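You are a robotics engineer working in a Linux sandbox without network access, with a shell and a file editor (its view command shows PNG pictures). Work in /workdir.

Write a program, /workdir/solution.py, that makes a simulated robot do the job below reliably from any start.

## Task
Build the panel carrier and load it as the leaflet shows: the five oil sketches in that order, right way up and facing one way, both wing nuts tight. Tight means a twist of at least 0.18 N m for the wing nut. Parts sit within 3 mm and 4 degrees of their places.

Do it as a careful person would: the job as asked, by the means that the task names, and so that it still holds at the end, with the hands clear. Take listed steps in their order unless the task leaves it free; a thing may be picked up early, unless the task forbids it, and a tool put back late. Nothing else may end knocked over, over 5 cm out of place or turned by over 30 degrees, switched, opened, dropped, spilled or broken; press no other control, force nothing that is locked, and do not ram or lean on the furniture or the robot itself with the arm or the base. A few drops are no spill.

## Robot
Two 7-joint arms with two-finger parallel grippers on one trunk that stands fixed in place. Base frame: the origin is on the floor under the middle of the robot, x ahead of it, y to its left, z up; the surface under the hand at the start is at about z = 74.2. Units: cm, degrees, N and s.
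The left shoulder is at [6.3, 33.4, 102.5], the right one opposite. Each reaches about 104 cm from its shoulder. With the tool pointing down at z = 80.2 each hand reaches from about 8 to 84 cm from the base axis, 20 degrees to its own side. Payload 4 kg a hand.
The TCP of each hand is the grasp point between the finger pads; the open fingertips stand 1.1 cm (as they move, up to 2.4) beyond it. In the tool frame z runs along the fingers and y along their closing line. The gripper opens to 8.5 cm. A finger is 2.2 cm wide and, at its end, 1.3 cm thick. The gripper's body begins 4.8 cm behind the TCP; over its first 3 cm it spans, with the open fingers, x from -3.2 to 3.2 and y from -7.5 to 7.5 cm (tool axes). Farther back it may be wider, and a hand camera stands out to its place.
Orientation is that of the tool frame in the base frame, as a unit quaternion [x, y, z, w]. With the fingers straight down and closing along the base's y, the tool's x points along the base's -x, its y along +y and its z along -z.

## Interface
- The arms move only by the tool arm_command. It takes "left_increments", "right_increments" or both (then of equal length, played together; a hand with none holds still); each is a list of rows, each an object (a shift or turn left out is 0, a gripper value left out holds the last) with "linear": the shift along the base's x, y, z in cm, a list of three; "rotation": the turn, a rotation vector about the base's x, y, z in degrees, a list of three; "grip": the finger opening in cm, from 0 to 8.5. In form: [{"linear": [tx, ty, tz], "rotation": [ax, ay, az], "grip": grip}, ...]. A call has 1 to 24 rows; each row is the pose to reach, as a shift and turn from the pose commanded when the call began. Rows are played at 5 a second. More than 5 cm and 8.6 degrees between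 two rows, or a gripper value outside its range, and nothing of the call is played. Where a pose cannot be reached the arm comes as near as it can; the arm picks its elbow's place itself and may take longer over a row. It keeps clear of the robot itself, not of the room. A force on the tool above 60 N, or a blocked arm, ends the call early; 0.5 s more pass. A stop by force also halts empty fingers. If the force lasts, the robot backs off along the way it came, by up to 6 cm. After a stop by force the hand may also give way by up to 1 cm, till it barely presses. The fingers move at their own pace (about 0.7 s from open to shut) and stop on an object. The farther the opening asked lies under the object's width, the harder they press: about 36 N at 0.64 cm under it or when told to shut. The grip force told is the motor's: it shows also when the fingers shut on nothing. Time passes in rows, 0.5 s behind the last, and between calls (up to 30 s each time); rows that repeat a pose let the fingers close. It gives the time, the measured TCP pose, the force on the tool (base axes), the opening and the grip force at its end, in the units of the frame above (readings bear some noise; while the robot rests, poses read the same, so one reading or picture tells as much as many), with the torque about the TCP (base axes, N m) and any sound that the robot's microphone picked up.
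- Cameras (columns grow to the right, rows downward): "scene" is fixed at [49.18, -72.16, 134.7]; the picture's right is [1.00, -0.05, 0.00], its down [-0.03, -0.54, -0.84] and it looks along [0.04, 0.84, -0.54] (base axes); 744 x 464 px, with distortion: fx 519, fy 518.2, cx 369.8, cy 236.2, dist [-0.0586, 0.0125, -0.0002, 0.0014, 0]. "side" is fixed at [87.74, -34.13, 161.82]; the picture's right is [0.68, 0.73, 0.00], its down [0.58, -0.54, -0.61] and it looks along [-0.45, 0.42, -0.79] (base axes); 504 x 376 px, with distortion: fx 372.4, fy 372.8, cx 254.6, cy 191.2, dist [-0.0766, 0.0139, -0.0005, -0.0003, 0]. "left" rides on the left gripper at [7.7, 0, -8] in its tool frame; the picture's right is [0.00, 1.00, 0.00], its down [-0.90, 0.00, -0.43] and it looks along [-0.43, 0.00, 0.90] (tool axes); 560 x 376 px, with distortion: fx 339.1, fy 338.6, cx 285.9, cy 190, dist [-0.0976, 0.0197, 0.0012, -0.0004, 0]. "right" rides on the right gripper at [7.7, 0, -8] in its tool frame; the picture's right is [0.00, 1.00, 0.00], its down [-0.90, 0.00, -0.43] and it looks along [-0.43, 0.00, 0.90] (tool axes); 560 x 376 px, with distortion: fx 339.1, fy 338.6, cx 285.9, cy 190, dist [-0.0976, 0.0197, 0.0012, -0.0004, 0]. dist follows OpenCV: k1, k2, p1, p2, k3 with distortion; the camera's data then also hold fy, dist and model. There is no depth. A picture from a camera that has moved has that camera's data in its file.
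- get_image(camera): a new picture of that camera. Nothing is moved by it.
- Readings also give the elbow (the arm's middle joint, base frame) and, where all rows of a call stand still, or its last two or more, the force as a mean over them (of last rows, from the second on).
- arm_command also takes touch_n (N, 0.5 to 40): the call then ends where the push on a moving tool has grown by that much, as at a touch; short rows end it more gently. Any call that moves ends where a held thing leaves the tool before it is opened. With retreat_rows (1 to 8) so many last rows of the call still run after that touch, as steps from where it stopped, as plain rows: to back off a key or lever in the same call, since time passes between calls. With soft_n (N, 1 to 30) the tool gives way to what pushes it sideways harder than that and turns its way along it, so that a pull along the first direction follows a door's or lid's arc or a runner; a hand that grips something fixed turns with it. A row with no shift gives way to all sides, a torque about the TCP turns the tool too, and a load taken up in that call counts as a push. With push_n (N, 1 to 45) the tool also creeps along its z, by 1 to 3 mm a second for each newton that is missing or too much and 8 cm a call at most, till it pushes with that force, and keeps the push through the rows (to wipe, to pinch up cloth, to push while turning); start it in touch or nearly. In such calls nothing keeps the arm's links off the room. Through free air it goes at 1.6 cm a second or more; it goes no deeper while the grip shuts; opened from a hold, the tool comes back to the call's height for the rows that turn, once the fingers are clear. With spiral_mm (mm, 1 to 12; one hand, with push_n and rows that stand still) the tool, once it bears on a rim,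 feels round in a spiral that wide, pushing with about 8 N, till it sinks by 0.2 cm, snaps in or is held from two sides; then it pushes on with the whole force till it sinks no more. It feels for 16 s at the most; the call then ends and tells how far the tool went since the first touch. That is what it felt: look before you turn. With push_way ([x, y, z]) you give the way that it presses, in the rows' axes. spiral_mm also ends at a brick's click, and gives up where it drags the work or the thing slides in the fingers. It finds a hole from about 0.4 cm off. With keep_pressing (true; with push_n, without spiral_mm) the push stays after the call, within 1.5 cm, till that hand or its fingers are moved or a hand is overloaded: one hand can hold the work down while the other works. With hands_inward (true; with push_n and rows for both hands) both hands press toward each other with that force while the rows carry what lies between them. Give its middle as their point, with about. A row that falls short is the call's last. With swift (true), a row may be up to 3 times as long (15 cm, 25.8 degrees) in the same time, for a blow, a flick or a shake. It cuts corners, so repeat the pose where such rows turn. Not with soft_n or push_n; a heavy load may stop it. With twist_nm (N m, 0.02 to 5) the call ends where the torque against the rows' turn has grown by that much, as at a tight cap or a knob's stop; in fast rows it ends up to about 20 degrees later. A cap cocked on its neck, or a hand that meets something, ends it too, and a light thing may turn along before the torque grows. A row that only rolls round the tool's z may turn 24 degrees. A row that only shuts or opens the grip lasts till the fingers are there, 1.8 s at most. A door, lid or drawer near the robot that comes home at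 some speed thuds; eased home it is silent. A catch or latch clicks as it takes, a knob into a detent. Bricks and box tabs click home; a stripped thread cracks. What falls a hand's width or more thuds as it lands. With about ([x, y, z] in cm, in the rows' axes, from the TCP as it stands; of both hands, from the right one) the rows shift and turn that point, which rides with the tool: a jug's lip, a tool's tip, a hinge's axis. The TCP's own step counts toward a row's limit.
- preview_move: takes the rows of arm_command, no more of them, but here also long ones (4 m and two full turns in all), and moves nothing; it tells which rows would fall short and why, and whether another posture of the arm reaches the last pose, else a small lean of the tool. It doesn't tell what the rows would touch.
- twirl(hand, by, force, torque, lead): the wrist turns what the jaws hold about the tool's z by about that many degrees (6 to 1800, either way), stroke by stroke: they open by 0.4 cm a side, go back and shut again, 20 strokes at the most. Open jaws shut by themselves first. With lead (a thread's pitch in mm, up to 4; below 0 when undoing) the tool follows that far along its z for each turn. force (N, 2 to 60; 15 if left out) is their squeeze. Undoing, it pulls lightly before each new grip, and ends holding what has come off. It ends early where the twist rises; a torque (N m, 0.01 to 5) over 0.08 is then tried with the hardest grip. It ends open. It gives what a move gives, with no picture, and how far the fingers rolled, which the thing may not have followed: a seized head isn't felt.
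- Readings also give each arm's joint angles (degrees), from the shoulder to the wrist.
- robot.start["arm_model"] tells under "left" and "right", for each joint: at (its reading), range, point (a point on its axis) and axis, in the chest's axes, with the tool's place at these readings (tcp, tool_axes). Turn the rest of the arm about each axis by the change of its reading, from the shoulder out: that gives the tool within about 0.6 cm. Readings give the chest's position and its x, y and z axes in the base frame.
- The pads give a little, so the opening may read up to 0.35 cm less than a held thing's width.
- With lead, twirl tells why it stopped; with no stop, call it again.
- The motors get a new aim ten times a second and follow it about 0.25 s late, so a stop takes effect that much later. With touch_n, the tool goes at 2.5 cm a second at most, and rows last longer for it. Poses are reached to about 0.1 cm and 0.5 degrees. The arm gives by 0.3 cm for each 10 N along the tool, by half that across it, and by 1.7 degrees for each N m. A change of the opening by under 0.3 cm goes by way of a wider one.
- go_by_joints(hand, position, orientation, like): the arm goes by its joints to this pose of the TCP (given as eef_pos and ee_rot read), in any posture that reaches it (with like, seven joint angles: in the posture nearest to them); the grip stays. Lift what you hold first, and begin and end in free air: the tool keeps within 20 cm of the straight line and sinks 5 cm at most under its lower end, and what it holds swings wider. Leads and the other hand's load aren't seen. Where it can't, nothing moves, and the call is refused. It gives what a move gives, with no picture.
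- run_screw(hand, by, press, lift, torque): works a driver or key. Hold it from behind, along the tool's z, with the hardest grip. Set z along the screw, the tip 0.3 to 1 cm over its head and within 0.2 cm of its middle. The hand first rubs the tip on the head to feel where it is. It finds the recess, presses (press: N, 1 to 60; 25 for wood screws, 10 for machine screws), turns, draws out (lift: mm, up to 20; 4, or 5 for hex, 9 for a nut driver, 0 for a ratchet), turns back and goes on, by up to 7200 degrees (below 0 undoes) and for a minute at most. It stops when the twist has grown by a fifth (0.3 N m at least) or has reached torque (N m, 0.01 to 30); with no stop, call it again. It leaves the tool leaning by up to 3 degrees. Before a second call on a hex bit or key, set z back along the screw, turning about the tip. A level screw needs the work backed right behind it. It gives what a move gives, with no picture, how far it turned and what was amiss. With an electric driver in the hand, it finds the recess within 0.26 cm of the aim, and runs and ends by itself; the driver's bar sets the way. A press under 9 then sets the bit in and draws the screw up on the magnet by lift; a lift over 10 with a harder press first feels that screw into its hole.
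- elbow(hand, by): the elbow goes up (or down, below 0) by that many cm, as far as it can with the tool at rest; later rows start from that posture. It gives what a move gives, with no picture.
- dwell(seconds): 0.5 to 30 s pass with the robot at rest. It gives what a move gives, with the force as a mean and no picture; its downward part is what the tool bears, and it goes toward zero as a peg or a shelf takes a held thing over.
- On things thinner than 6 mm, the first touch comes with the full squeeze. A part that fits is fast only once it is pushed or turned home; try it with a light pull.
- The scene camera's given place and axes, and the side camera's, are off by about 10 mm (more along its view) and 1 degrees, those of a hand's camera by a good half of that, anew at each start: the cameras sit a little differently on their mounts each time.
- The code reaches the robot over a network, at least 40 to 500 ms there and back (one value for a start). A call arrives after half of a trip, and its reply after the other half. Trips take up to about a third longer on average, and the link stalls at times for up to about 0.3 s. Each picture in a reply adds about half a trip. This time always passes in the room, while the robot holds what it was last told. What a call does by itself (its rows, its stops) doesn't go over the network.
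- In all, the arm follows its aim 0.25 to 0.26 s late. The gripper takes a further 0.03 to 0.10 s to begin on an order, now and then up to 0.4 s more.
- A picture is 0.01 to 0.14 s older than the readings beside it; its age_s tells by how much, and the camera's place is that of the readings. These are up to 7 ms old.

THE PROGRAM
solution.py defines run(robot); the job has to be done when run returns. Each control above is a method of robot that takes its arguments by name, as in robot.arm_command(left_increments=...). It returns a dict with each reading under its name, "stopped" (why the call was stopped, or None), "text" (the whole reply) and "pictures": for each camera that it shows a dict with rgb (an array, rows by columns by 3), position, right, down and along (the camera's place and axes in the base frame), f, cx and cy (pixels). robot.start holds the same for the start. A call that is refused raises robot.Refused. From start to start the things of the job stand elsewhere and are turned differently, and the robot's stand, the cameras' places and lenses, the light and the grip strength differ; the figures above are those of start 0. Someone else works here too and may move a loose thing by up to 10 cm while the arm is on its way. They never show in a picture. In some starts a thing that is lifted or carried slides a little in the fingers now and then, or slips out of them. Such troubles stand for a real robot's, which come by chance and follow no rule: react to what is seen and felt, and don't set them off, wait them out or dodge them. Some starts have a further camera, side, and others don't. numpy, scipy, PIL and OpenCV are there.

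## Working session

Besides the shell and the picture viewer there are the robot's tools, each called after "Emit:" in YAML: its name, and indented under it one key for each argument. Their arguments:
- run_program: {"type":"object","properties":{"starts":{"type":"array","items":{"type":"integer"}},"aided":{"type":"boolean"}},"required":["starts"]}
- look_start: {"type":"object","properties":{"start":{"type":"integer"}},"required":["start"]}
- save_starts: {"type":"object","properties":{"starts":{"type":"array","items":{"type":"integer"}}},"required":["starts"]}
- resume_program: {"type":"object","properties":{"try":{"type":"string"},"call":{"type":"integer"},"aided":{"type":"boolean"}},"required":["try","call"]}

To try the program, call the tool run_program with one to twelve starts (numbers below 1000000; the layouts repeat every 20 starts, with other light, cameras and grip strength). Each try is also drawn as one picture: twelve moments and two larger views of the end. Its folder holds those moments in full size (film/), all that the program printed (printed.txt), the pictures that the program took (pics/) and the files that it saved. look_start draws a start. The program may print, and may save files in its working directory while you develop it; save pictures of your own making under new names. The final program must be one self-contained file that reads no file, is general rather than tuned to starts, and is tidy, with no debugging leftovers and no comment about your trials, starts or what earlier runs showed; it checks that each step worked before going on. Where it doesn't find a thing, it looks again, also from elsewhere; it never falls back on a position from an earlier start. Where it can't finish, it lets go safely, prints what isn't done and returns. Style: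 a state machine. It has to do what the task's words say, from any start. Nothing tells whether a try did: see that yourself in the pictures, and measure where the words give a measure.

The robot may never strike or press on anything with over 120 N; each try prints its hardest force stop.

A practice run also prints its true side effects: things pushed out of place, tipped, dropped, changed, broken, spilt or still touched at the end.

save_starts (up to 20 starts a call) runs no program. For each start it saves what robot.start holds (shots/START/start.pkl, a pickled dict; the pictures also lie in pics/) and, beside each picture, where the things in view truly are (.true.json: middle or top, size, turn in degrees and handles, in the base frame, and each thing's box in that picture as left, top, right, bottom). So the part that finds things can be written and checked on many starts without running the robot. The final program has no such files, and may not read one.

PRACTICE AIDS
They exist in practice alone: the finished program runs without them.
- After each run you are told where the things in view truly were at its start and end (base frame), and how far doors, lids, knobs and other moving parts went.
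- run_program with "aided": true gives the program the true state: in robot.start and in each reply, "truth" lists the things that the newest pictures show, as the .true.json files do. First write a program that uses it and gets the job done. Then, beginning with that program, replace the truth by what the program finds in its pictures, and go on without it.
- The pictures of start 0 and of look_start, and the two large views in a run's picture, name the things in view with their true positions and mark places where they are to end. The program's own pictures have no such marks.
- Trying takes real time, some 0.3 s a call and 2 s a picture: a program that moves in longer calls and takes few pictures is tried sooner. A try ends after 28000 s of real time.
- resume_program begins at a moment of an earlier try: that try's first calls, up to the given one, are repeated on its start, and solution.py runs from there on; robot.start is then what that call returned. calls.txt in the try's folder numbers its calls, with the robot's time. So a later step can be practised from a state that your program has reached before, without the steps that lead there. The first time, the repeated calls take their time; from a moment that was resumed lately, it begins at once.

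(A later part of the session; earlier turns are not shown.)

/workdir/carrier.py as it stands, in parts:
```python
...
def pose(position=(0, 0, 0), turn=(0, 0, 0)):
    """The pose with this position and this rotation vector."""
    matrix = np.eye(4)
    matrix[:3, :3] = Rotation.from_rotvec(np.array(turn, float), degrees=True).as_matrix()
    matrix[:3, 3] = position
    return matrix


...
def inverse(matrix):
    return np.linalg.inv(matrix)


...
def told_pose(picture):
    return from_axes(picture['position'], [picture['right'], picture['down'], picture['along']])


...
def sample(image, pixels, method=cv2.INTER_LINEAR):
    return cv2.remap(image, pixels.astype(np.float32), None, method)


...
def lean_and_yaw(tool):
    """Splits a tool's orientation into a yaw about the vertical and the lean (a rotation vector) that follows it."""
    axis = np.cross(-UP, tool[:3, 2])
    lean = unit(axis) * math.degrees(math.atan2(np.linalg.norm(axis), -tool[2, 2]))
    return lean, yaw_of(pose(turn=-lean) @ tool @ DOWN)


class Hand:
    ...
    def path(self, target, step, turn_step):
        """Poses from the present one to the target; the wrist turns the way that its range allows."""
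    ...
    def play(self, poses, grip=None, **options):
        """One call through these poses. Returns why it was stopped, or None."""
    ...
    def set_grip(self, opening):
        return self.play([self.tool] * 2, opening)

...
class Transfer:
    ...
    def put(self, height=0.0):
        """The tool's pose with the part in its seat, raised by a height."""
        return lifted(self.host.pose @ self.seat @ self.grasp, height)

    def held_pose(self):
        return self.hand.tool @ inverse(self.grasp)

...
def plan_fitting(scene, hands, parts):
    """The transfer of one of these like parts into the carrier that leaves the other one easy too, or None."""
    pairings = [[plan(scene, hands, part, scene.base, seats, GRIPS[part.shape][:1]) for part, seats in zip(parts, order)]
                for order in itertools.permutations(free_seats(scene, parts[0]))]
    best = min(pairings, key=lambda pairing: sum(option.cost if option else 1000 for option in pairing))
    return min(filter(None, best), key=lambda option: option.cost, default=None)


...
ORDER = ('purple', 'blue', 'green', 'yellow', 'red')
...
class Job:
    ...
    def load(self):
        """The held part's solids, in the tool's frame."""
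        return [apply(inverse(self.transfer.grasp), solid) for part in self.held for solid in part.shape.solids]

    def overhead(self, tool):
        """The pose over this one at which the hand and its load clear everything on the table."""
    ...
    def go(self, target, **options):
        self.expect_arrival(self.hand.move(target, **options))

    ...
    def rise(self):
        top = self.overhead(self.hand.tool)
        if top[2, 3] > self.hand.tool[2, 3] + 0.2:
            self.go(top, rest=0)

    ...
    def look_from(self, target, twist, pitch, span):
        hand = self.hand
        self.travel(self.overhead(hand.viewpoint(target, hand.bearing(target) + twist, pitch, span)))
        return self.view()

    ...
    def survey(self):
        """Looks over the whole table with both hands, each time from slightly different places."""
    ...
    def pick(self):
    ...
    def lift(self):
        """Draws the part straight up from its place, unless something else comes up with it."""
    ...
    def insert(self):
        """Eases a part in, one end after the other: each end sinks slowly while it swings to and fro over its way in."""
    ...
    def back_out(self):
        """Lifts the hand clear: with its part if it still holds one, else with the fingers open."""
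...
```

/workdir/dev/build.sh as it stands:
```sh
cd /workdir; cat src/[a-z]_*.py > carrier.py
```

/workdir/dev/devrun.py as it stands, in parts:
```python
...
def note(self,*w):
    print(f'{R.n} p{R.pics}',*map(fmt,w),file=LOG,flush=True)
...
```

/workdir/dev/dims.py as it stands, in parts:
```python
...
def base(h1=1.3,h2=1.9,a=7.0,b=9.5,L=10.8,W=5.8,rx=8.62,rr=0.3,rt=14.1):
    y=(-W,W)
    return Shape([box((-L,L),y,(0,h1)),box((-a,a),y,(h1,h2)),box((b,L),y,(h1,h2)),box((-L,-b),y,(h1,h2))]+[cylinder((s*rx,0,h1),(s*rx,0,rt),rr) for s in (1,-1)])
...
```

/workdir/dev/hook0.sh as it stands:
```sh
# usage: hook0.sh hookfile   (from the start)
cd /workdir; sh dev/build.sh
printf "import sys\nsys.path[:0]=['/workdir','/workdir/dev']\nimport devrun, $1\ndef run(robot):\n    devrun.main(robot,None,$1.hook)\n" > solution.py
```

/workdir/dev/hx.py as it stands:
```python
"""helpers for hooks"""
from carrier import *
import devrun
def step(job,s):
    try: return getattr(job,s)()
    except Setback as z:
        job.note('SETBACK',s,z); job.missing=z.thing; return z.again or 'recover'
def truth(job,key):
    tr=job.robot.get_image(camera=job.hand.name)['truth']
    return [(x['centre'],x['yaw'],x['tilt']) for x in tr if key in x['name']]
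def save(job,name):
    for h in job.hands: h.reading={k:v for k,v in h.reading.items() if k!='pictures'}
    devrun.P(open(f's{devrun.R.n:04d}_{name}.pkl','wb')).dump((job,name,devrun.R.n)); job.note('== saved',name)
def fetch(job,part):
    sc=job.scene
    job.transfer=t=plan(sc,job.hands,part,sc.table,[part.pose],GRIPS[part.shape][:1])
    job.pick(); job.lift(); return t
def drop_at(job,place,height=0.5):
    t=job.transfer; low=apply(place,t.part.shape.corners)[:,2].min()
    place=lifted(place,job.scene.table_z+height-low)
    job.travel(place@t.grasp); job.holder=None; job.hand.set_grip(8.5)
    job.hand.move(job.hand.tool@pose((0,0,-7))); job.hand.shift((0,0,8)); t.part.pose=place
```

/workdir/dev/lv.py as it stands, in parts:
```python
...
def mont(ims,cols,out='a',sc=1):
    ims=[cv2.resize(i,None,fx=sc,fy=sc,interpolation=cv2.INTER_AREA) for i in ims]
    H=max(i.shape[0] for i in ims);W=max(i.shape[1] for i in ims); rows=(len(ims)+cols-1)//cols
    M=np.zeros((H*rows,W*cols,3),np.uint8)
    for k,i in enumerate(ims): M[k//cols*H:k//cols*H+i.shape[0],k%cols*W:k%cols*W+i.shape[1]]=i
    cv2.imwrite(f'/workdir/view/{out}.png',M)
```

View /workdir/runs/041_start37/film.png

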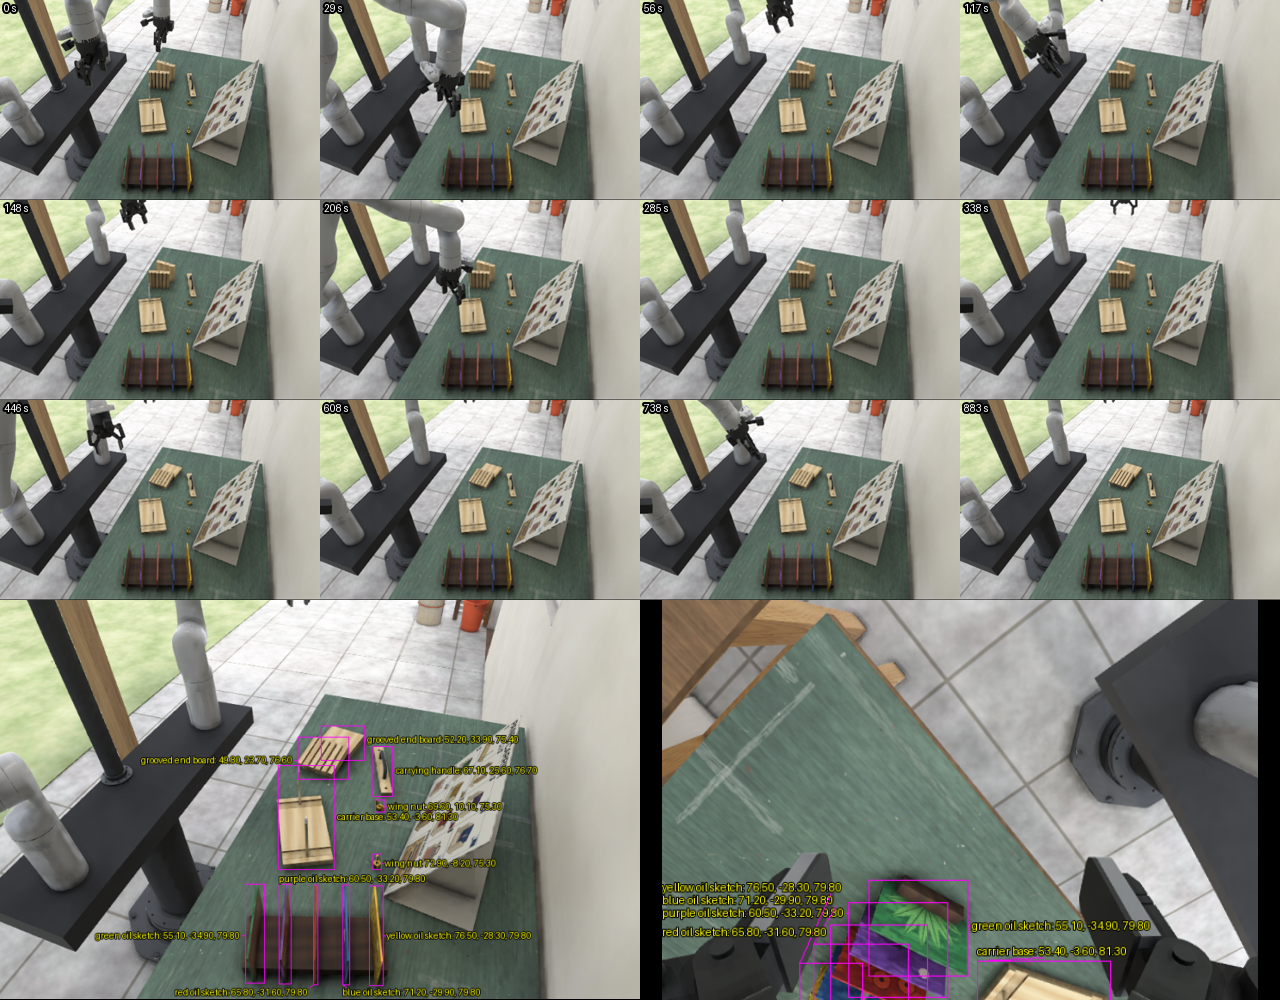

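```bash
cd /workdir; cat dev/lv.py dev/plan1.py; python - <<'E'
import json,glob,sys
sys.path.insert(0,'/workdir')
import carrier as C, numpy as np
np.set_printoptions(precision=1,suppress=True)
for f in sorted(glob.glob('runs/041_start34/pics/*.json'))[18:110]:
    j=json.load(open(f)); 
    T=C.told_pose(j)@C.inverse(C.CAMERA_MOUNT); l,y=C.lean_and_yaw(T)
    print(f.split('/')[-1][:-5],T[:3,3],round(y),end=' | ')
E
```

```text
import sys, json, glob
sys.path[:0]=['/workdir','/workdir/dev']
from carrier import *
import devrun
from devrun import fmt, load
def rundir(n): return glob.glob(f'/workdir/runs/{n:03d}_*')[0]
def state(n,call):
    return load(sorted(glob.glob(f'{rundir(n)}/s{call:04d}_*.pkl'))[-1])[0]
def pics(n): return sorted(glob.glob(rundir(n)+'/pics/*.png'),key=lambda f:int(f.split('/')[-1].split('_')[0]))
def view(f,job,opening):
    d=json.load(open(f[:-4]+'.json')); d['rgb']=cv2.imread(f)[...,::-1]
    return View(d,[h for h in job.hands if h.name in f.split('/')[-1]][0].eye,opening)
def draw(v,parts,place,others=(),sc=2,im=None,col=(0,0,255)):
    if im is None: im=cv2.resize(v.rgb[...,::-1],None,fx=sc,fy=sc,interpolation=cv2.INTER_CUBIC)
    p=edge_samples(parts,place,v,others)[:,:3]
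    for q in (v.project(apply(place,p))+.5)*sc-.5: cv2.circle(im,(int(round(q[0])),int(round(q[1]))),1,col,-1)
    return im
def rd(tag): return glob.glob(f'/workdir/runs/{tag}')[0]
def hp(tag):
    """hand pictures of a run; index = p number in log"""
    P=sorted(glob.glob(rd(tag)+'/pics/*.png'),key=lambda f:int(f.split('/')[-1].split('_')[0]))
    n0=sum(1 for f in P[:4] if ('scene' in f or 'side' in f))+2
    return [None]+P[n0:]
def st(tag,call):
    F=sorted(glob.glob(rd(tag)+'/s[0-9]*.pkl')); F=[f for f in F if int(f.split('/')[-1][1:5])<=call]
    return load(max(F,key=lambda f:(int(f.split('/')[-1][1:5]),os.path.getmtime(f))))[0]
import os
def mont(ims,cols,out='a',sc=1):
    ims=[cv2.resize(i,None,fx=sc,fy=sc,interpolation=cv2.INTER_AREA) for i in ims]
    H=max(i.shape[0] for i in ims);W=max(i.shape[1] for i in ims); rows=(len(ims)+cols-1)//cols
    M=np.zeros((H*rows,W*cols,3),np.uint8)
    for k,i in enumerate(ims): M[k//cols*H:k//cols*H+i.shape[0],k%cols*W:k%cols*W+i.shape[1]]=i
    cv2.imwrite(f'/workdir/view/{out}.png',M)
from find1 import *
import pickle
ORDER=('purple','blue','green','yellow','red')
class R: pass
def mk(i):
    r=R(); r.start=pickle.load(open(f'/workdir/shots/{i}/start.pkl','rb')); hands=[Hand(r,n) for n in('right','left')]
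    sc=Scene(74.2); sc.order=ORDER; sc.base.pose=tr(i,'carrier base')[0]; sc.handle.pose=tr(i,'carrying handle')[0]
    for t,p in zip(sc.boards+sc.nuts,tr(i,'grooved end board')+tr(i,'wing nut')): t.pose=p
    for c in ORDER: sc.sketches[c].pose=tr(i,c+' oil sketch')[0]
    sc.place_stand()
    L=tr(i,'leaflet')
    sc.leaflet.pose=L[0]@pose((0,-9.5,0)) if L else upright((sc.base.pose[0,3]+28,0,74.2),-90)
    if sc.base.pose[:3,1]@sc.sketches['red'].pose[:3,1]<0: sc.base.pose=sc.base.pose@HALF_TURN
    return sc,hands
def go(sc,hands):
    out=[]
    while parts:=next_parts(sc):
        t=plan_fitting(sc,hands,parts) or plan_relay(sc,hands,parts[0])
        if t is None: out.append(parts[0].name.upper()+' NONE'); break
        room=sc.room(t.grip.hand_shape,t.take(),t.part)
        out.append(('' if t.fitting else f'RELAY{GRIPS[t.part.shape].index(t.grip)} {distance(t.seat,t.part.pose):.0f}cm ')+f"{t.part.name[:2]}{t.hand.name[0].upper()} {t.cost:.0f}"+(f" p{180-tilt_of(t.grasp):.0f}" if tilt_of(t.grasp)<179 else '')+(f" r{room:.1f}" if room<1.5 else ''))
        t.part.pose=t.host.pose@t.seat
        if t.fitting: sc.carrier.append(t.part)
    return out
if __name__=='__main__':
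  for i in (list(map(int,sys.argv[1:])) or range(20)):
    t=time.time(); print(i,' | '.join(go(*mk(i))),round(time.time()-t),flush=True)
041_left [42.1 14.1 95.7] 158 | 044_left [41.8 14.4 88.8] 158 | 049_left [42.  14.2 84. ] 158 | 054_left [ 25.8 -10.8 102.1] -179 | 057_left [ 32.6 -10.1  99.9] -179 | 068_left [ 32.7 -10.2  91.8] -179 | 074_right [25.9 13.4 95.9] -178 | 078_right [25.5 13.9 88.8] -177 | 082_right [25.7 13.9 83.8] -178 | 087_right [ 25.5   6.1 101.8] -179 | 089_right [ 32.5   6.3 100.1] -179 | 100_right [32.4  6.3 91.4] -179 | 107_left [ 21.5 -32.1  96. ] 100 | 110_left [ 30.1 -30.7  88.7] 99 | 114_left [ 30.2 -30.5  83.8] 99 | 119_left [ 32.5   3.3 101.4] 91 | 121_left [36.3  0.1 99.2] 91 | 131_left [36.5 -1.8 96.3] 91 | 141_left [36.5 -1.9 92.9] 91 | 146_right [ 32.4 -30.1  95.7] -81 | 149_right [ 41.4 -29.   88.8] -81 | 153_right [ 41.3 -28.7  83.7] -80 | 158_right [ 38.7  -6.6 101.2] -89 | 160_right [34.5 -3.9 99.2] -90 | 171_right [34.8 -1.8 96.1] -89 | 180_right [34.5 -1.7 92.7] -89 | 191_right [ 43.8  -9.5 110.6] -13 | 194_right [ 40.6 -34.5 107.7] -89 | 196_right [43.9 -6.  95.8] -108 | 198_right [ 38.8 -16.3 108.6] -153 | 200_right [ 43.1 -23.7  96.3] 157 | 202_right [ 36.2   1.5 107.5] 140 | 204_right [ 48.3 -20.6 100.3] 57 | 208_left [ 48.4  27.2 100.2] -49 | 210_left [ 36.8   3.6 107.6] -134 | 212_left [42.6 30.8 96.5] -147 | 214_left [ 39.2  22.  108.4] 160 | 216_left [44.2 12.6 95.9] 116 | 218_left [ 38.9  40.8 107.5] 99 | 220_left [ 44.2  15.1 110.9] 20 | 228_right [ 53.  -28.9 100.8] 45 | 230_right [ 41.9  -4.9 107.4] 129 | 232_right [ 47.4 -32.8  96.1] 144 | 234_right [ 43.6 -23.  108.8] -164 | 237_right [ 49.4 -14.6  95.9] -120 | 239_right [ 43.3 -42.2 107.3] -102 | 241_right [ 49.3 -16.3 110.7] -23 | 245_left [ 48.8   7.6 110.9] 13 |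 247_left [ 45.1  32.6 107.7] 87 | 249_left [48.7  4.3 96. ] 109 | 252_left [ 44.   14.7 108.4] 153 | 254_left [47.6 22.3 96.4] -158 | 256_left [ 41.2  -4.1 107.3] -139 | 258_left [ 52.9  19.  100.6] -57 | 267_right [ 51.   -8.1 110.6] -15 | 269_right [ 46.5 -33.3 107.4] -89 | 271_right [50.1 -4.9 96.2] -111 | 273_right [ 45.5 -15.2 108.3] -155 | 275_right [ 49.3 -22.9  96.4] 156 | 278_right [ 42.9   3.7 107.5] 137 | 280_right [ 54.8 -19.5 100.5] 56 | 283_left [ 54.2  28.3 100.5] -46 | 286_left [ 43.9   4.4 107.5] -129 | 288_left [49.  32.3 96.6] -144 | 290_left [ 44.9  22.5 108.2] 164 | 293_left [51.  13.7 96. ] 120 | 295_left [ 45.4  41.9 107.2] 101 | 297_left [ 50.6  15.9 111. ] 24 | 305_right [ 47.3 -25.7 100.3] 51 | 307_right [ 36.1  -2.2 107.5] 136 | 309_right [ 42.  -29.6  96.4] 150 | 311_right [ 38.1 -20.4 108.2] -158 | 313_right [ 43.3 -10.9  96.1] -114 | 315_right [ 38.3 -39.3 107.4] -97 | 317_right [ 43.4 -13.8 110.9] -18 | 321_left [ 47.6  22.4 100.7] -55 | 323_left [ 35.5  -0.8 107.5] -140 | 325_left [42.2 25.4 96. ] -156 | 327_left [ 38.3  18.2 108.5] 154 | 329_left [42.9  7.3 96.2] 109 | 331_left [ 39.3  35.9 107.6] 91 | 333_left [ 43.   10.8 110.6] 14 | 341_right [ 53.3 -13.4 110.5] -22 | 343_right [ 47.8 -39.6 107.8] -98 | 345_right [ 53.1 -11.   95.4] -118 | 347_right [ 47.1 -20.6 108.9] -162 | 349_right [ 51.5 -29.2  96.1] 148 | 351_right [ 45.8  -1.9 107.6] 130 | 353_right [ 56.7 -25.6 100.6] 49 | 358_left [ 52.6  10.  111. ] 18 | 360_left [ 48.4  35.8 107.4] 93 | 362_left [53.   7.7 96.2] 115 | 
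```

```bash
cd /workdir; cat dev/h_a.py dev/h_b.py dev/h_c.py; ls runs/038_start28 runs/039_start28 runs/040_start28; tail -5 runs/038_start28/log.txt | cut -c1-300; cat shots/8/pics/*scene.true.json | head -c 900
```

```text
from hx import *
def hook(job,state):
    sc=job.scene; job.survey(); save(job,'surveyed')
    b=max(sc.boards,key=lambda b:b.pose[1,3]); t=fetch(job,b)
    drop_at(job,upright((50,38,0),yaw_of(b.pose))@pose(turn=(25*np.sign(b.pose[0,1]),0,0)))
    job.look_from((50,38,75),180,-15,38); job.note('board',truth(job,'end board'))
    g=sc.sketches['green']; t=fetch(job,g)
    drop_at(job,upright((62,22,0),yaw_of(g.pose))@pose(turn=(25*np.sign(g.pose[0,1]),0,0)))
    job.look_from((60,22,75),180,-15,38); job.note('green',truth(job,'green'))
    save(job,'flat')
from hx import *
def hook(job,state):
    sc=job.scene; h=job.hands[1]; job.use(h)
    for key,c,top,moves in (('green',(58.8,21.4),75.5,[((0,6,0),0),((0,0,0),-30)]),('end board',(47.7,44.2),76.6,[((0,6,0),0),((0,0,0),-30),((5,0,0),0)]),('table',(60,50),74.2,[((0,5,0),0)])):
        job.travel(pointing_down((*c,top+fingertip(4)+1.5),h.bearing(c)+180),4)
        job.note('touch',h.shift((0,0,-3),step=0.2,touch_n=3),h.tool,h.force)
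        for sh,turn in moves:
            T=h.tool
            poses=[pose(np.array(sh)*s)@T@upright((0,0,0),-turn*s) for s in np.r_[0,0,0,np.linspace(0,1,14)]]
            r=h.play(poses,push_n=6,push_way=[0,0,-1])
            job.note('drag',key,sh,turn,r,h.tool,h.force,h.torque,h.opening,truth(job,key))
        h.shift((0,0,4)); job.note('after',h.force,truth(job,key))
    # pictures of the left hand by the right one
    job.travel(pointing_down((48,12,100),180),0); 
    r=job.hands[0]; job.hand=r
    for g,yaw in ((0,180),(0,270),(8.5,270),(4,270),(4,140)):
        job.hand=h; h.move(pointing_down((48,12,100),yaw),grip=g,rest=3)
        job.hand=r
        T=pose((48,-22,112))@pose(turn=(60,0,0))@pointing_down((0,0,0),270)
        job.note('view',r.move(T,grip=8.5,rest=2),r.tool); r.view(); job.note('left',repr(h.tool.tolist()),h.opening)
from hx import *
def hook(job,state):
    sc=job.scene
    h=job.hands[1]; r=job.hands[0]
    job.use(h); job.travel(pointing_down((48,16,96),180),5)
    for yaw in (180,270):
        job.hand=h; h.move(pointing_down((48,16,96),yaw),rest=3)
        job.hand=r
        T=pose((48,-22,114))@pose(turn=(75,0,0))@pointing_down((0,0,0),90)
        job.note('view',r.move(T,grip=8.5,rest=2),r.tool); r.view(); job.note('left',repr(h.tool.tolist()),h.opening)
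    job.park(r); job.park(h)
    g=sc.sketches['green']; t=fetch(job,g); h=job.hand
    place=upright((50,-52,sc.table_z),yaw_of(g.pose))
    for tilt in (0,1.0,-1.5,2.0):
        P=place@pose(turn=(tilt,0,0))
        job.travel(lifted(P,1.0)@t.grasp)
        job.note('touch',h.shift((0,0,-2),step=0.15,touch_n=1.5),t.held_pose()); T=h.tool
        h.set_grip(2.2); h.shift((0,0,5),step=1); job.robot.dwell(seconds=5)
        tr=truth(job,'green'); job.note('stands?',tilt,tr)
        if tr[0][2]>5: break
        h.move(T,step=0.5); h.set_grip(0); h.shift((0,0,2))
runs/038_start28:
calls.txt
film
film.png
log.txt
pics
printed.txt
s0000_survey.pkl
s0030_pick.pkl
s0030_surveyed.pkl
s0039_lift.pkl
s0049_pick.pkl
s0059_lift.pkl
s0069_flat.pkl
solution.py
truth.jsonl

runs/039_start28:
calls.txt
film
film.png
log.txt
pics
printed.txt
solution.py
truth.jsonl

runs/040_start28:
calls.txt
film
film.png
log.txt
pics
printed.txt
s0039_pick.pkl
s0048_lift.pkl
solution.py
truth.jsonl
59 p22 == lift t=142 real=148
60 p22 lifted None [ 0.2  0.4 -1. ] 26.40
69 p24 green [([58.8, 21.4, 75.3], -72.0, 88)]
69 p24 == saved flat
69 p24 == end t=169 real=177
{"time_s": 0.0, "things": [{"name": "carrier base", "centre": [48.1, -9.5, 81.3], "size": [21.6, 11.6, 14.1], "yaw": -87.0, "tilt": 0, "foot_top_z": [74.2, 88.3], "box": [248, 165, 369, 299]}, {"name": "grooved end board", "centre": [44.4, 10.6, 79.6], "size": [2.4, 11.2, 10.9], "yaw": 88.0, "tilt": 0, "foot_top_z": [74.2, 85.1], "box": [359, 252, 425, 330]}, {"name": "grooved end board", "centre": [44.8, 26.5, 79.6], "size": [2.4, 11.2, 10.9], "yaw": -71.0, "tilt": 0, "foot_top_z": [74.2, 85.1], "box": [428, 316, 486, 412]}, {"name": "purple oil sketch", "centre": [46.9, -31.7, 79.8], "size": [15.0, 0.4, 10.0], "yaw": -78.0, "tilt": 0, "foot_top_z":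 [74.8, 84.8], "box": [216, 117, 277, 188]}, {"name": "blue oil sketch", "centre": [57.8, -29.3, 79.8], "size": [15.0, 0.4, 10.0], "yaw": -78.0, "tilt": 0, "foot_top_z": [74.8, 84.8], "box": [170, 148, 235, 223]}, {"name": "green oil sketch",
```

View /workdir/runs/038_start28/film.png

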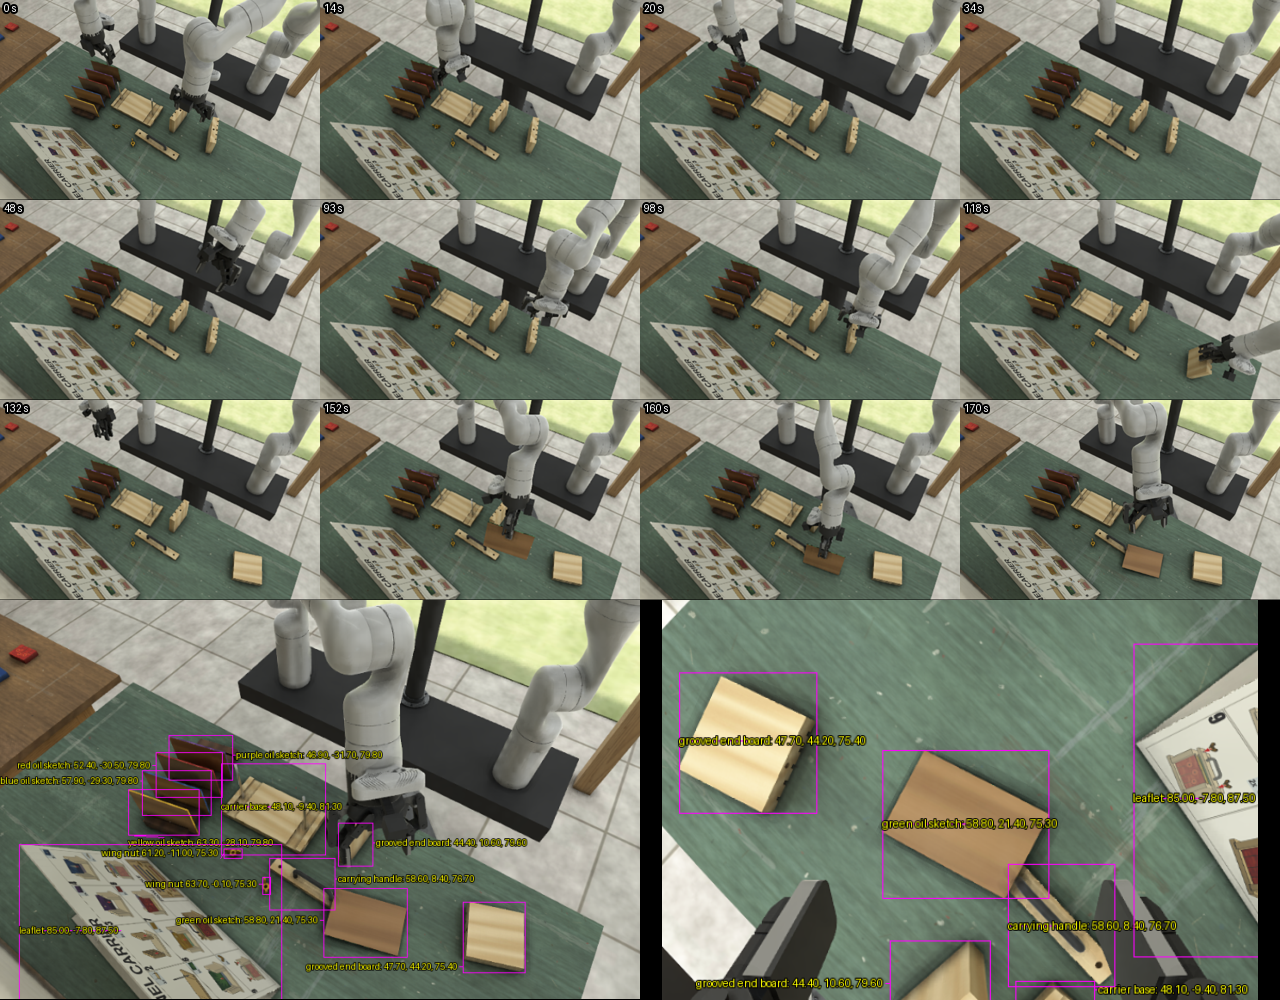

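```bash
cd /workdir; cp -r src dev/src_v6; cat > dev/h_drop.py <<'E'
from hx import *
import random, os
def fit(job,part):
    job.transfer=plan_fitting(job.scene,job.hands,[part]); s='pick'
    while s not in('choose','survey'): s=step(job,s)
def drop(job,part,rnd):
    sc=job.scene
    job.transfer=t=plan_fitting(sc,job.hands,[part])
    if not t: return
    job.pick(); job.lift(); h=t.hand
    job.rise(); top=job.overhead(t.put(t.entry+2)); path=h.path(top,3.0,8)
    path=path[:max(1,int(len(path)*rnd.uniform(0.1,1.0)))]
    for k in range(0,len(path),20): h.play(path[k:k+20])
    part.pose=t.held_pose(); h.set_grip(t.grip.width+0.5); job.holder=None; job.robot.dwell(seconds=2)
    save(job,'dropped_'+part.name)
    c=np.r_[part.pose[:2,3],sc.table_z+5]
    job.go(h.tool,grip=8.5)
    for twist in sorted((70,140,220,290),reverse=bool(h.wrist>180)): job.look_from(c,twist,-15,38)
    key={'board':'end board','nut':'nut'}.get(part.name,part.name)
    job.note('DROPPED',part.name,part.pose,truth(job,key)); part.pose=None
def hook(job,state):
    sc=job.scene; job.survey(); save(job,'surveyed')
    n=int(abs(sc.base.pose[0,3])*10); rnd=random.Random(n)
    mode=MODE
    todo=[]
    if mode=='sketch':
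        for b in sc.boards: fit(job,b)
        todo=[sc.sketches[c] for c in rnd.sample(ORDER,2)]+[sc.nuts[0],sc.handle,sc.nuts[1]]
    else:
        todo=[sc.nuts[0],*sc.boards,sc.nuts[1],sc.handle]
    for p in todo:
        try: drop(job,p,rnd)
        except Setback as z:
            job.note('SETBACK',z); job.back_out(); p.pose=None
MODE='sketch'
E
sh dev/hook0.sh h_drop
```

```text
(no output)
```

Emit:
run_program:
  starts: [24,25,12,14]
  aided: true

```text
start 24: the program ran to its end; ended at 431 s after 219 calls; force stops 0; side effects: none; picture: runs/042_start24/film.png
truly, at the start (base frame, cm): carrier base middle [45.1, 3.9, 81.3], turned 180.0 degrees; grooved end board middle [46.4, 22.8, 79.6], turned 63.0 degrees; grooved end board middle [49.6, 38.5, 79.6], turned -69.0 degrees; purple oil sketch middle [46.0, -26.0, 79.8], turned -94.0 degrees; blue oil sketch middle [57.2, -26.7, 79.8], turned -94.0 degrees; green oil sketch middle [40.4, -25.6, 79.8], turned -94.0 degrees; yellow oil sketch middle [62.8, -27.1, 79.8], turned -94.0 degrees; red oil sketch middle [51.6, -26.4, 79.8], turned -94.0 degrees; carrying handle middle [64.0, 31.9, 76.7], turned -91.0 degrees; wing nut middle [58.2, 16.5, 75.3], turned -58.0 degrees; wing nut middle [61.2, -9.7, 75.3], turned -42.0 degrees; slotted drying stand middle [51.6, -26.4, 75.4], turned -94.0 degrees
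truly, at the end (base frame, cm): carrier base middle [45.1, 4.0, 81.3], turned 180.0 degrees; grooved end board middle [53.3, 3.9, 81.0], turned 0.0 degrees; grooved end board middle [36.9, 4.0, 81.0], turned 180.0 degrees; purple oil sketch middle [45.7, -10.5, 74.4], turned 92.0 degrees; blue oil sketch middle [57.2, -26.7, 79.8], turned -94.0 degrees; green oil sketch middle [40.4, -25.9, 79.8], turned -94.0 degrees; yellow oil sketch middle [39.1, -3.1, 82.1], turned -24.0 degrees; red oil sketch middle [51.6, -26.4, 79.8], turned -94.0 degrees; carrying handle middle [46.9, 6.4, 88.9], turned -5.0 degrees; wing nut middle [47.4, 8.9, 76.8], turned -98.0 degrees; wing nut middle [55.9, -7.0, 75.3], turned 1.0 degrees; leaflet middle [85.2, 1.5, 87.5], turned -91.0 degrees

start 25: the program ran to its end; ended at 456 s after 187 calls; force stops 0; side effects: none; picture: runs/042_start25/film.png
truly, at the start (base frame, cm): carrier base middle [37.1, 2.1, 81.3], turned -61.0 degrees; grooved end board middle [31.3, 25.3, 79.6], turned 89.0 degrees; grooved end board middle [46.2, 23.9, 79.6], turned -97.0 degrees; purple oil sketch middle [47.6, -22.6, 79.8], turned -91.0 degrees; blue oil sketch middle [58.8, -22.9, 79.8], turned -91.0 degrees; green oil sketch middle [42.0, -22.5, 79.8], turned -91.0 degrees; yellow oil sketch middle [64.4, -23.0, 79.8], turned -91.0 degrees; red oil sketch middle [53.2, -22.8, 79.8], turned -91.0 degrees; carrying handle middle [61.1, 22.6, 76.7], turned -89.0 degrees; wing nut middle [56.1, 4.5, 75.3], turned 153.0 degrees; wing nut middle [56.2, -0.4, 75.3], turned 154.0 degrees; slotted drying stand middle [53.2, -22.8, 75.4], turned -91.0 degrees; leaflet middle [75.6, 14.0, 87.5], turned -91.0 degrees
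truly, at the end (base frame, cm): carrier base middle [37.0, 2.1, 81.3], turned -61.0 degrees; grooved end board middle [33.0, 9.2, 81.0], turned 119.0 degrees; grooved end board middle [41.0, -5.1, 81.0], turned -61.0 degrees; purple oil sketch middle [47.6, -22.6, 79.8], turned -91.0 degrees; blue oil sketch middle [58.8, -22.9, 79.8], turned -91.0 degrees; green oil sketch middle [42.0, -22.5, 79.8], turned -91.0 degrees; yellow oil sketch middle [51.7, -11.1, 80.5], turned -80.0 degrees; red oil sketch middle [53.3, -22.8, 79.8], turned -91.0 degrees; carrying handle middle [56.1, 18.7, 76.7], turned -86.0 degrees; wing nut middle [41.0, 4.1, 76.7], turned -133.0 degrees; wing nut middle [49.7, 2.3, 75.3], turned 177.0 degrees; leaflet middle [75.6, 14.0, 87.5], turned -91.0 degrees; slotted drying stand middle [53.2, -22.8, 75.4], turned -91.0 degrees

start 12: the program ran to its end; ended at 414 s after 207 calls; force stops 0; side effects: none; picture: runs/042_start12/film.png
truly, at the start (base frame, cm): carrier base middle [32.1, -5.1, 81.3], turned -178.0 degrees; grooved end board middle [29.9, 10.7, 79.6], turned 66.0 degrees; grooved end board middle [27.1, 25.9, 79.6], turned -62.0 degrees; purple oil sketch middle [39.2, -36.5, 79.8], turned -74.0 degrees; blue oil sketch middle [50.0, -33.5, 79.8], turned -74.0 degrees; green oil sketch middle [33.8, -38.0, 79.8], turned -74.0 degrees; yellow oil sketch middle [55.4, -32.0, 79.8], turned -74.0 degrees; red oil sketch middle [44.6, -35.0, 79.8], turned -74.0 degrees; carrying handle middle [42.7, 15.4, 76.7], turned -92.0 degrees; wing nut middle [49.7, 4.7, 75.3], turned 134.0 degrees; wing nut middle [34.3, -18.5, 75.3], turned 82.0 degrees; leaflet middle [67.9, 13.9, 87.5], turned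 -99.0 degrees; slotted drying stand middle [44.6, -35.0, 75.4], turned -74.0 degrees
truly, at the end (base frame, cm): carrier base middle [32.1, -5.1, 81.3], turned -177.0 degrees; grooved end board middle [24.0, -5.6, 81.0], turned -177.0 degrees; grooved end board middle [40.3, -4.7, 81.0], turned 3.0 degrees; purple oil sketch middle [37.7, -19.6, 76.2], turned -46.0 degrees; blue oil sketch middle [50.1, -33.6, 79.8], turned -74.0 degrees; green oil sketch middle [33.8, -38.0, 79.8], turned -74.0 degrees; yellow oil sketch middle [50.1, -21.0, 74.4], turned 6.0 degrees; red oil sketch middle [44.6, -35.0, 79.8], turned -74.0 degrees; carrying handle middle [38.8, 6.0, 77.8], turned -135.0 degrees; wing nut middle [48.5, 3.0, 75.3], turned 149.0 degrees; leaflet middle [67.9, 13.9, 87.5], turned -99.0 degrees; slotted drying stand middle [44.6, -35.0, 75.4], turned -74.0 degrees

start 14: the program ran to its end; ended at 493 s after 219 calls; force stops 0; side effects: none; picture: runs/042_start14/film.png
truly, at the start (base frame, cm): carrier base middle [32.5, -2.0, 81.3], turned 91.0 degrees; grooved end board middle [25.6, 14.0, 79.6], turned 93.0 degrees; grooved end board middle [41.9, 14.3, 79.6], turned -112.0 degrees; purple oil sketch middle [30.2, -30.6, 79.8], turned -81.0 degrees; blue oil sketch middle [41.3, -28.8, 79.8], turned -81.0 degrees; green oil sketch middle [24.7, -31.5, 79.8], turned -81.0 degrees; yellow oil sketch middle [46.8, -27.9, 79.8], turned -81.0 degrees; red oil sketch middle [35.7, -29.7, 79.8], turned -81.0 degrees; carrying handle middle [51.4, 18.0, 76.7], turned 94.0 degrees; wing nut middle [44.7, 3.2, 75.3], turned -65.0 degrees; wing nut middle [51.7, -2.4, 75.3], turned -169.0 degrees; slotted drying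 stand middle [35.7, -29.7, 75.4], turned -81.0 degrees; leaflet middle [69.8, -7.2, 87.5], turned -103.0 degrees
truly, at the end (base frame, cm): carrier base middle [32.4, -2.0, 81.3], turned 91.0 degrees; grooved end board middle [32.3, 6.2, 81.0], turned 91.0 degrees; grooved end board middle [32.5, -10.2, 81.0], turned -89.0 degrees; purple oil sketch middle [37.4, -12.7, 81.5], turned -89.0 degrees; blue oil sketch middle [43.5, -25.6, 80.5], turned -81.0 degrees; green oil sketch middle [24.7, -31.5, 79.8], turned -81.0 degrees; yellow oil sketch middle [46.9, -27.9, 79.8], turned -81.0 degrees; red oil sketch middle [35.9, -30.9, 79.8], turned -81.0 degrees; carrying handle middle [36.0, -0.1, 84.9], turned 91.0 degrees; wing nut middle [32.5, -1.4, 76.7], turned -40.0 degrees; wing nut middle [43.4, -5.8, 75.3], turned -164.0 degrees; leaflet middle [69.8, -7.2, 87.5], turned -103.0 degrees; slotted drying stand middle [35.7, -29.7, 75.4], turned -81.0 degrees
```

```bash
cd /workdir; sed -i "s/^MODE='sketch'/MODE='board'/" dev/h_drop.py; grep -h -E "DROPPED|SETBACK|Error" runs/042_*/log.txt | cut -c1-200; cd dev; python - <<'E'
from lv import *
ims=[]
for r in sorted(glob.glob('/workdir/runs/042_*')):
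    F=sorted(glob.glob(r+'/film/*')); ims.append(cv2.imread(F[11]))
print(len(F),F[-3:],ims[0].shape)
mont(ims,2)
E
```

```text
116 p36 DROPPED yellow [45.74 -21.56 92.37 | -0.8 -1.2 -42.6] [([50.1, -21.0, 74.4], 6.0, 90)]
142 p44 DROPPED purple [36.59 -24.59 92.15 | -0.4 -1.0 -48.6] [([37.7, -19.6, 76.2], -46.0, 95)]
147 p45 SETBACK the nut is not where it was
178 p53 DROPPED handle [38.23 6.73 92.31 | -1.4 4.0 52.9] [([38.8, 6.0, 77.8], -135.0, 8)]
207 p61 DROPPED nut [48.39 3.05 92.35 | 0.5 -0.2 149.4] [([48.5, 3.0, 75.3], 149.0, 0), ([34.2, -18.4, 75.3], 83.0, 0)]
108 p34 DROPPED purple [33.81 -13.48 92.26 | 0.1 0.1 -85.8] [([34.1, -15.9, 88.6], -87.0, 53)]
136 p42 DROPPED blue [40.49 -26.14 92.40 | -0.1 0.1 -81.7] [([43.5, -25.6, 80.5], -81.0, 34)]
165 p50 DROPPED nut [33.33 -9.76 92.11 | -0.1 -0.1 -146.6] [([32.5, -1.4, 76.7], -40.0, 118), ([51.7, -2.4, 75.3], -169.0, 0)]
192 p58 DROPPED handle [35.89 2.07 92.11 | 0.1 -0.4 91.8] [([36.0, -0.1, 84.9], 91.0, 43)]
219 p66 DROPPED nut [43.31 -5.91 92.05 | -0.2 0.3 23.2] [([32.5, -1.4, 76.7], -40.0, 118), ([43.4, -5.8, 75.3], -164.0, 0)]
111 p36 DROPPED purple [45.51 -2.45 92.05 | 0.4 0.1 -172.6] [([45.7, -10.5, 74.4], 92.0, 90)]
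136 p44 DROPPED yellow [47.71 0.96 91.98 | 1.0 0.1 -166.9] [([39.0, -3.1, 82.1], -22.0, 102)]
164 p52 DROPPED nut [56.10 -7.01 92.23 | 0.6 0.5 178.2] [([58.2, 16.5, 75.3], -58.0, 0), ([55.9, -7.0, 75.3], 1.0, 0)]
192 p60 DROPPED handle [47.07 6.39 91.97 | 1.9 -1.3 172.1] [([46.9, 6.4, 88.9], -5.0, 0)]
219 p68 DROPPED nut [53.92 4.91 92.46 | 0.2 0.1 -119.0] [([47.4, 8.9, 76.8], -98.0, 90), ([55.9, -7.0, 75.3], 1.0, 0)]
80 p27 SETBACK the green is not where it was
105 p35 DROPPED yellow [50.89 -12.01 92.15 | -0.1 -0.1 -77.3] [([51.7, -11.1, 80.5], -80.0, 13)]
133 p43 DROPPED nut [34.79 9.02 92.25 | 0.3 0.1 -128.7] [([41.0, 4.1, 76.7], -133.0, 119), ([56.2, -0.4, 75.3], 154.0, 0)]
160 p51 DROPPED handle [56.77 19.19 92.19 | 0.2 -0.6 95.9] [([56.1, 18.7, 76.7], -86.0, 0)]
187 p59 DROPPED nut [49.70 2.31 92.18 | -0.1 -0.2 177.2] [([41.0, 4.1, 76.7], -133.0, 119), ([49.7, 2.3, 75.3], 177.0, 0)]
12 ['/workdir/runs/042_start25/film/09_342s.png', '/workdir/runs/042_start25/film/10_403s.png', '/workdir/runs/042_start25/film/11_456s.png'] (400, 640, 3)
```

Emit:
run_program:
  starts: [28,29,10,15]
  aided: true

```text
start 28: the program ran to its end; ended at 340 s after 165 calls; force stops 0; side effects: carrier end on the floor; carrier end on the floor; carrier end was dropped, not set down; carrier handle was dropped, not set down; carrier end was dropped, not set down; picture: runs/043_start28/film.png
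truly, at the start (base frame, cm): carrier base middle [48.1, -9.4, 81.3], turned -87.0 degrees; grooved end board middle [44.4, 10.6, 79.6], turned 88.0 degrees; grooved end board middle [44.8, 26.5, 79.6], turned -71.0 degrees; purple oil sketch middle [46.9, -31.7, 79.8], turned -78.0 degrees; blue oil sketch middle [57.9, -29.3, 79.8], turned -78.0 degrees; green oil sketch middle [41.4, -32.9, 79.8], turned -78.0 degrees; yellow oil sketch middle [63.3, -28.1, 79.8], turned -78.0 degrees; red oil sketch middle [52.4, -30.5, 79.8], turned -78.0 degrees; carrying handle middle [58.6, 8.4, 76.7], turned 89.0 degrees; wing nut middle [63.7, -0.1, 75.3], turned -137.0 degrees; wing nut middle [61.2, -11.0, 75.3], turned 117.0 degrees; slotted drying stand middle [52.4, -30.5, 75.4], turned -78.0 degrees; leaflet middle [85.0, -7.8, 87.5], turned -98.0 degrees
truly, at the end (base frame, cm): carrier base middle [48.1, -9.4, 81.3], turned -87.0 degrees; grooved end board middle [20.1, 20.1, 3.7], turned 43.0 degrees; grooved end board middle [35.5, 10.4, 1.4], turned 107.0 degrees; purple oil sketch middle [46.9, -31.7, 79.8], turned -78.0 degrees; blue oil sketch middle [57.9, -29.3, 79.8], turned -78.0 degrees; green oil sketch middle [41.4, -32.9, 79.8], turned -78.0 degrees; yellow oil sketch middle [63.3, -28.1, 79.8], turned -78.0 degrees; red oil sketch middle [52.4, -30.5, 79.8], turned -78.0 degrees; carrying handle middle [52.0, -3.7, 78.5], turned 101.0 degrees; wing nut middle [54.8, -1.5, 75.3], turned -157.0 degrees; wing nut middle [58.7, -12.5, 75.3], turned 156.0 degrees; leaflet middle [85.0, -7.8, 87.5], turned -98.0 degrees; slotted drying stand middle [52.4, -30.5, 75.4], turned -78.0 degrees

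start 29: the program ran to its end; ended at 265 s after 141 calls; force stops 0; side effects: carrier end was dropped, not set down; carrier handle was dropped, not set down; carrier end was dropped, not set down; picture: runs/043_start29/film.png
truly, at the start (base frame, cm): carrier base middle [44.8, -2.8, 81.3], turned -85.0 degrees; grooved end board middle [52.7, 23.2, 79.6], turned 83.0 degrees; grooved end board middle [41.1, 32.4, 79.6], turned -101.0 degrees; purple oil sketch middle [46.9, -29.3, 79.8], turned -91.0 degrees; blue oil sketch middle [58.1, -29.5, 79.8], turned -91.0 degrees; green oil sketch middle [41.3, -29.2, 79.8], turned -91.0 degrees; yellow oil sketch middle [63.7, -29.6, 79.8], turned -91.0 degrees; red oil sketch middle [52.5, -29.4, 79.8], turned -91.0 degrees; carrying handle middle [67.0, 17.3, 76.7], turned 92.0 degrees; wing nut middle [57.8, 5.0, 75.3], turned -108.0 degrees; wing nut middle [60.3, -2.1, 75.3], turned 50.0 degrees; slotted drying stand middle [52.5, -29.4, 75.4], turned -91.0 degrees
truly, at the end (base frame, cm): carrier base middle [44.7, -2.9, 81.3], turned -84.0 degrees; grooved end board middle [52.9, 30.5, 75.4], turned -9.0 degrees; grooved end board middle [53.1, 10.3, 76.6], turned -116.0 degrees; purple oil sketch middle [46.9, -29.3, 79.8], turned -91.0 degrees; blue oil sketch middle [58.1, -29.5, 79.8], turned -91.0 degrees; green oil sketch middle [41.3, -29.2, 79.8], turned -91.0 degrees; yellow oil sketch middle [63.7, -29.6, 79.8], turned -91.0 degrees; red oil sketch middle [52.5, -29.4, 79.8], turned -91.0 degrees; carrying handle middle [64.9, 15.5, 76.7], turned 91.0 degrees; wing nut middle [58.5, 5.0, 75.6], turned -106.0 degrees; wing nut middle [54.7, 0.7, 75.3], turned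 82.0 degrees; leaflet middle [85.8, 7.4, 87.5], turned -83.0 degrees

start 10: the program ran to its end; ended at 61 s after 30 calls; force stops 0; side effects: none; picture: runs/043_start10/film.png
truly, at the start (base frame, cm): carrier base middle [48.2, -17.0, 81.3], turned -42.0 degrees; grooved end board middle [44.2, 0.4, 79.6], turned 116.0 degrees; grooved end board middle [46.5, 14.5, 79.6], turned -82.0 degrees; purple oil sketch middle [46.6, -41.1, 79.8], turned -93.0 degrees; blue oil sketch middle [57.8, -41.6, 79.8], turned -93.0 degrees; green oil sketch middle [41.0, -40.8, 79.8], turned -93.0 degrees; yellow oil sketch middle [63.4, -41.8, 79.8], turned -93.0 degrees; red oil sketch middle [52.2, -41.3, 79.8], turned -93.0 degrees; carrying handle middle [62.2, 23.4, 76.7], turned -75.0 degrees; wing nut middle [59.7, 0.4, 75.3], turned -39.0 degrees; wing nut middle [63.6, -22.2, 75.3], turned 131.0 degrees; slotted drying stand middle [52.2, -41.3, 75.4], turned -93.0 degrees; leaflet middle [81.0, -1.9, 87.5], turned -83.0 degrees
truly, at the end (base frame, cm): carrier base middle [48.2, -17.0, 81.3], turned -42.0 degrees; grooved end board middle [44.2, 0.4, 79.6], turned 116.0 degrees; grooved end board middle [46.5, 14.5, 79.6], turned -82.0 degrees; purple oil sketch middle [46.6, -41.1, 79.8], turned -93.0 degrees; blue oil sketch middle [57.8, -41.6, 79.8], turned -93.0 degrees; green oil sketch middle [41.0, -40.8, 79.8], turned -93.0 degrees; yellow oil sketch middle [63.4, -41.8, 79.8], turned -93.0 degrees; red oil sketch middle [52.2, -41.3, 79.8], turned -93.0 degrees; carrying handle middle [62.2, 23.4, 76.7], turned -75.0 degrees; wing nut middle [59.7, 0.4, 75.3], turned -39.0 degrees; wing nut middle [63.6, -22.2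, 75.3], turned 131.0 degrees; leaflet middle [81.0, -1.9, 87.5], turned -83.0 degrees; slotted drying stand middle [52.2, -41.3, 75.4], turned -93.0 degrees

start 15: the program ran to its end; ended at 292 s after 145 calls; force stops 0; side effects: none; picture: runs/043_start15/film.png
truly, at the start (base frame, cm): carrier base middle [46.5, -4.1, 81.3], turned 88.0 degrees; grooved end board middle [43.1, 11.2, 79.6], turned 82.0 degrees; grooved end board middle [54.5, 19.7, 79.6], turned -68.0 degrees; purple oil sketch middle [54.5, -34.8, 79.8], turned -106.0 degrees; blue oil sketch middle [65.3, -38.0, 79.8], turned -106.0 degrees; green oil sketch middle [49.1, -33.3, 79.8], turned -106.0 degrees; yellow oil sketch middle [70.6, -39.5, 79.8], turned -106.0 degrees; red oil sketch middle [59.9, -36.4, 79.8], turned -106.0 degrees; carrying handle middle [68.2, 11.7, 76.7], turned 90.0 degrees; wing nut middle [67.6, -21.2, 75.3], turned -147.0 degrees; wing nut middle [58.1, -22.7, 75.3], turned -118.0 degrees; slotted drying stand middle [59.9, -36.4, 75.4], turned -106.0 degrees
truly, at the end (base frame, cm): carrier base middle [46.5, -4.1, 81.3], turned 88.0 degrees; grooved end board middle [42.7, 8.7, 79.5], turned 84.0 degrees; grooved end board middle [42.2, 22.2, 75.4], turned 175.0 degrees; purple oil sketch middle [54.5, -34.8, 79.8], turned -106.0 degrees; blue oil sketch middle [65.3, -38.0, 79.8], turned -106.0 degrees; green oil sketch middle [49.1, -33.3, 79.8], turned -106.0 degrees; yellow oil sketch middle [70.6, -39.5, 79.8], turned -106.0 degrees; red oil sketch middle [59.9, -36.4, 79.8], turned -106.0 degrees; carrying handle middle [53.8, -3.7, 76.0], turned 84.0 degrees; wing nut middle [62.3, -19.0, 75.3], turned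 -123.0 degrees; wing nut middle [48.6, -12.4, 76.6], turned -15.0 degrees; leaflet middle [85.2, 2.9, 87.5], turned -93.0 degrees
```

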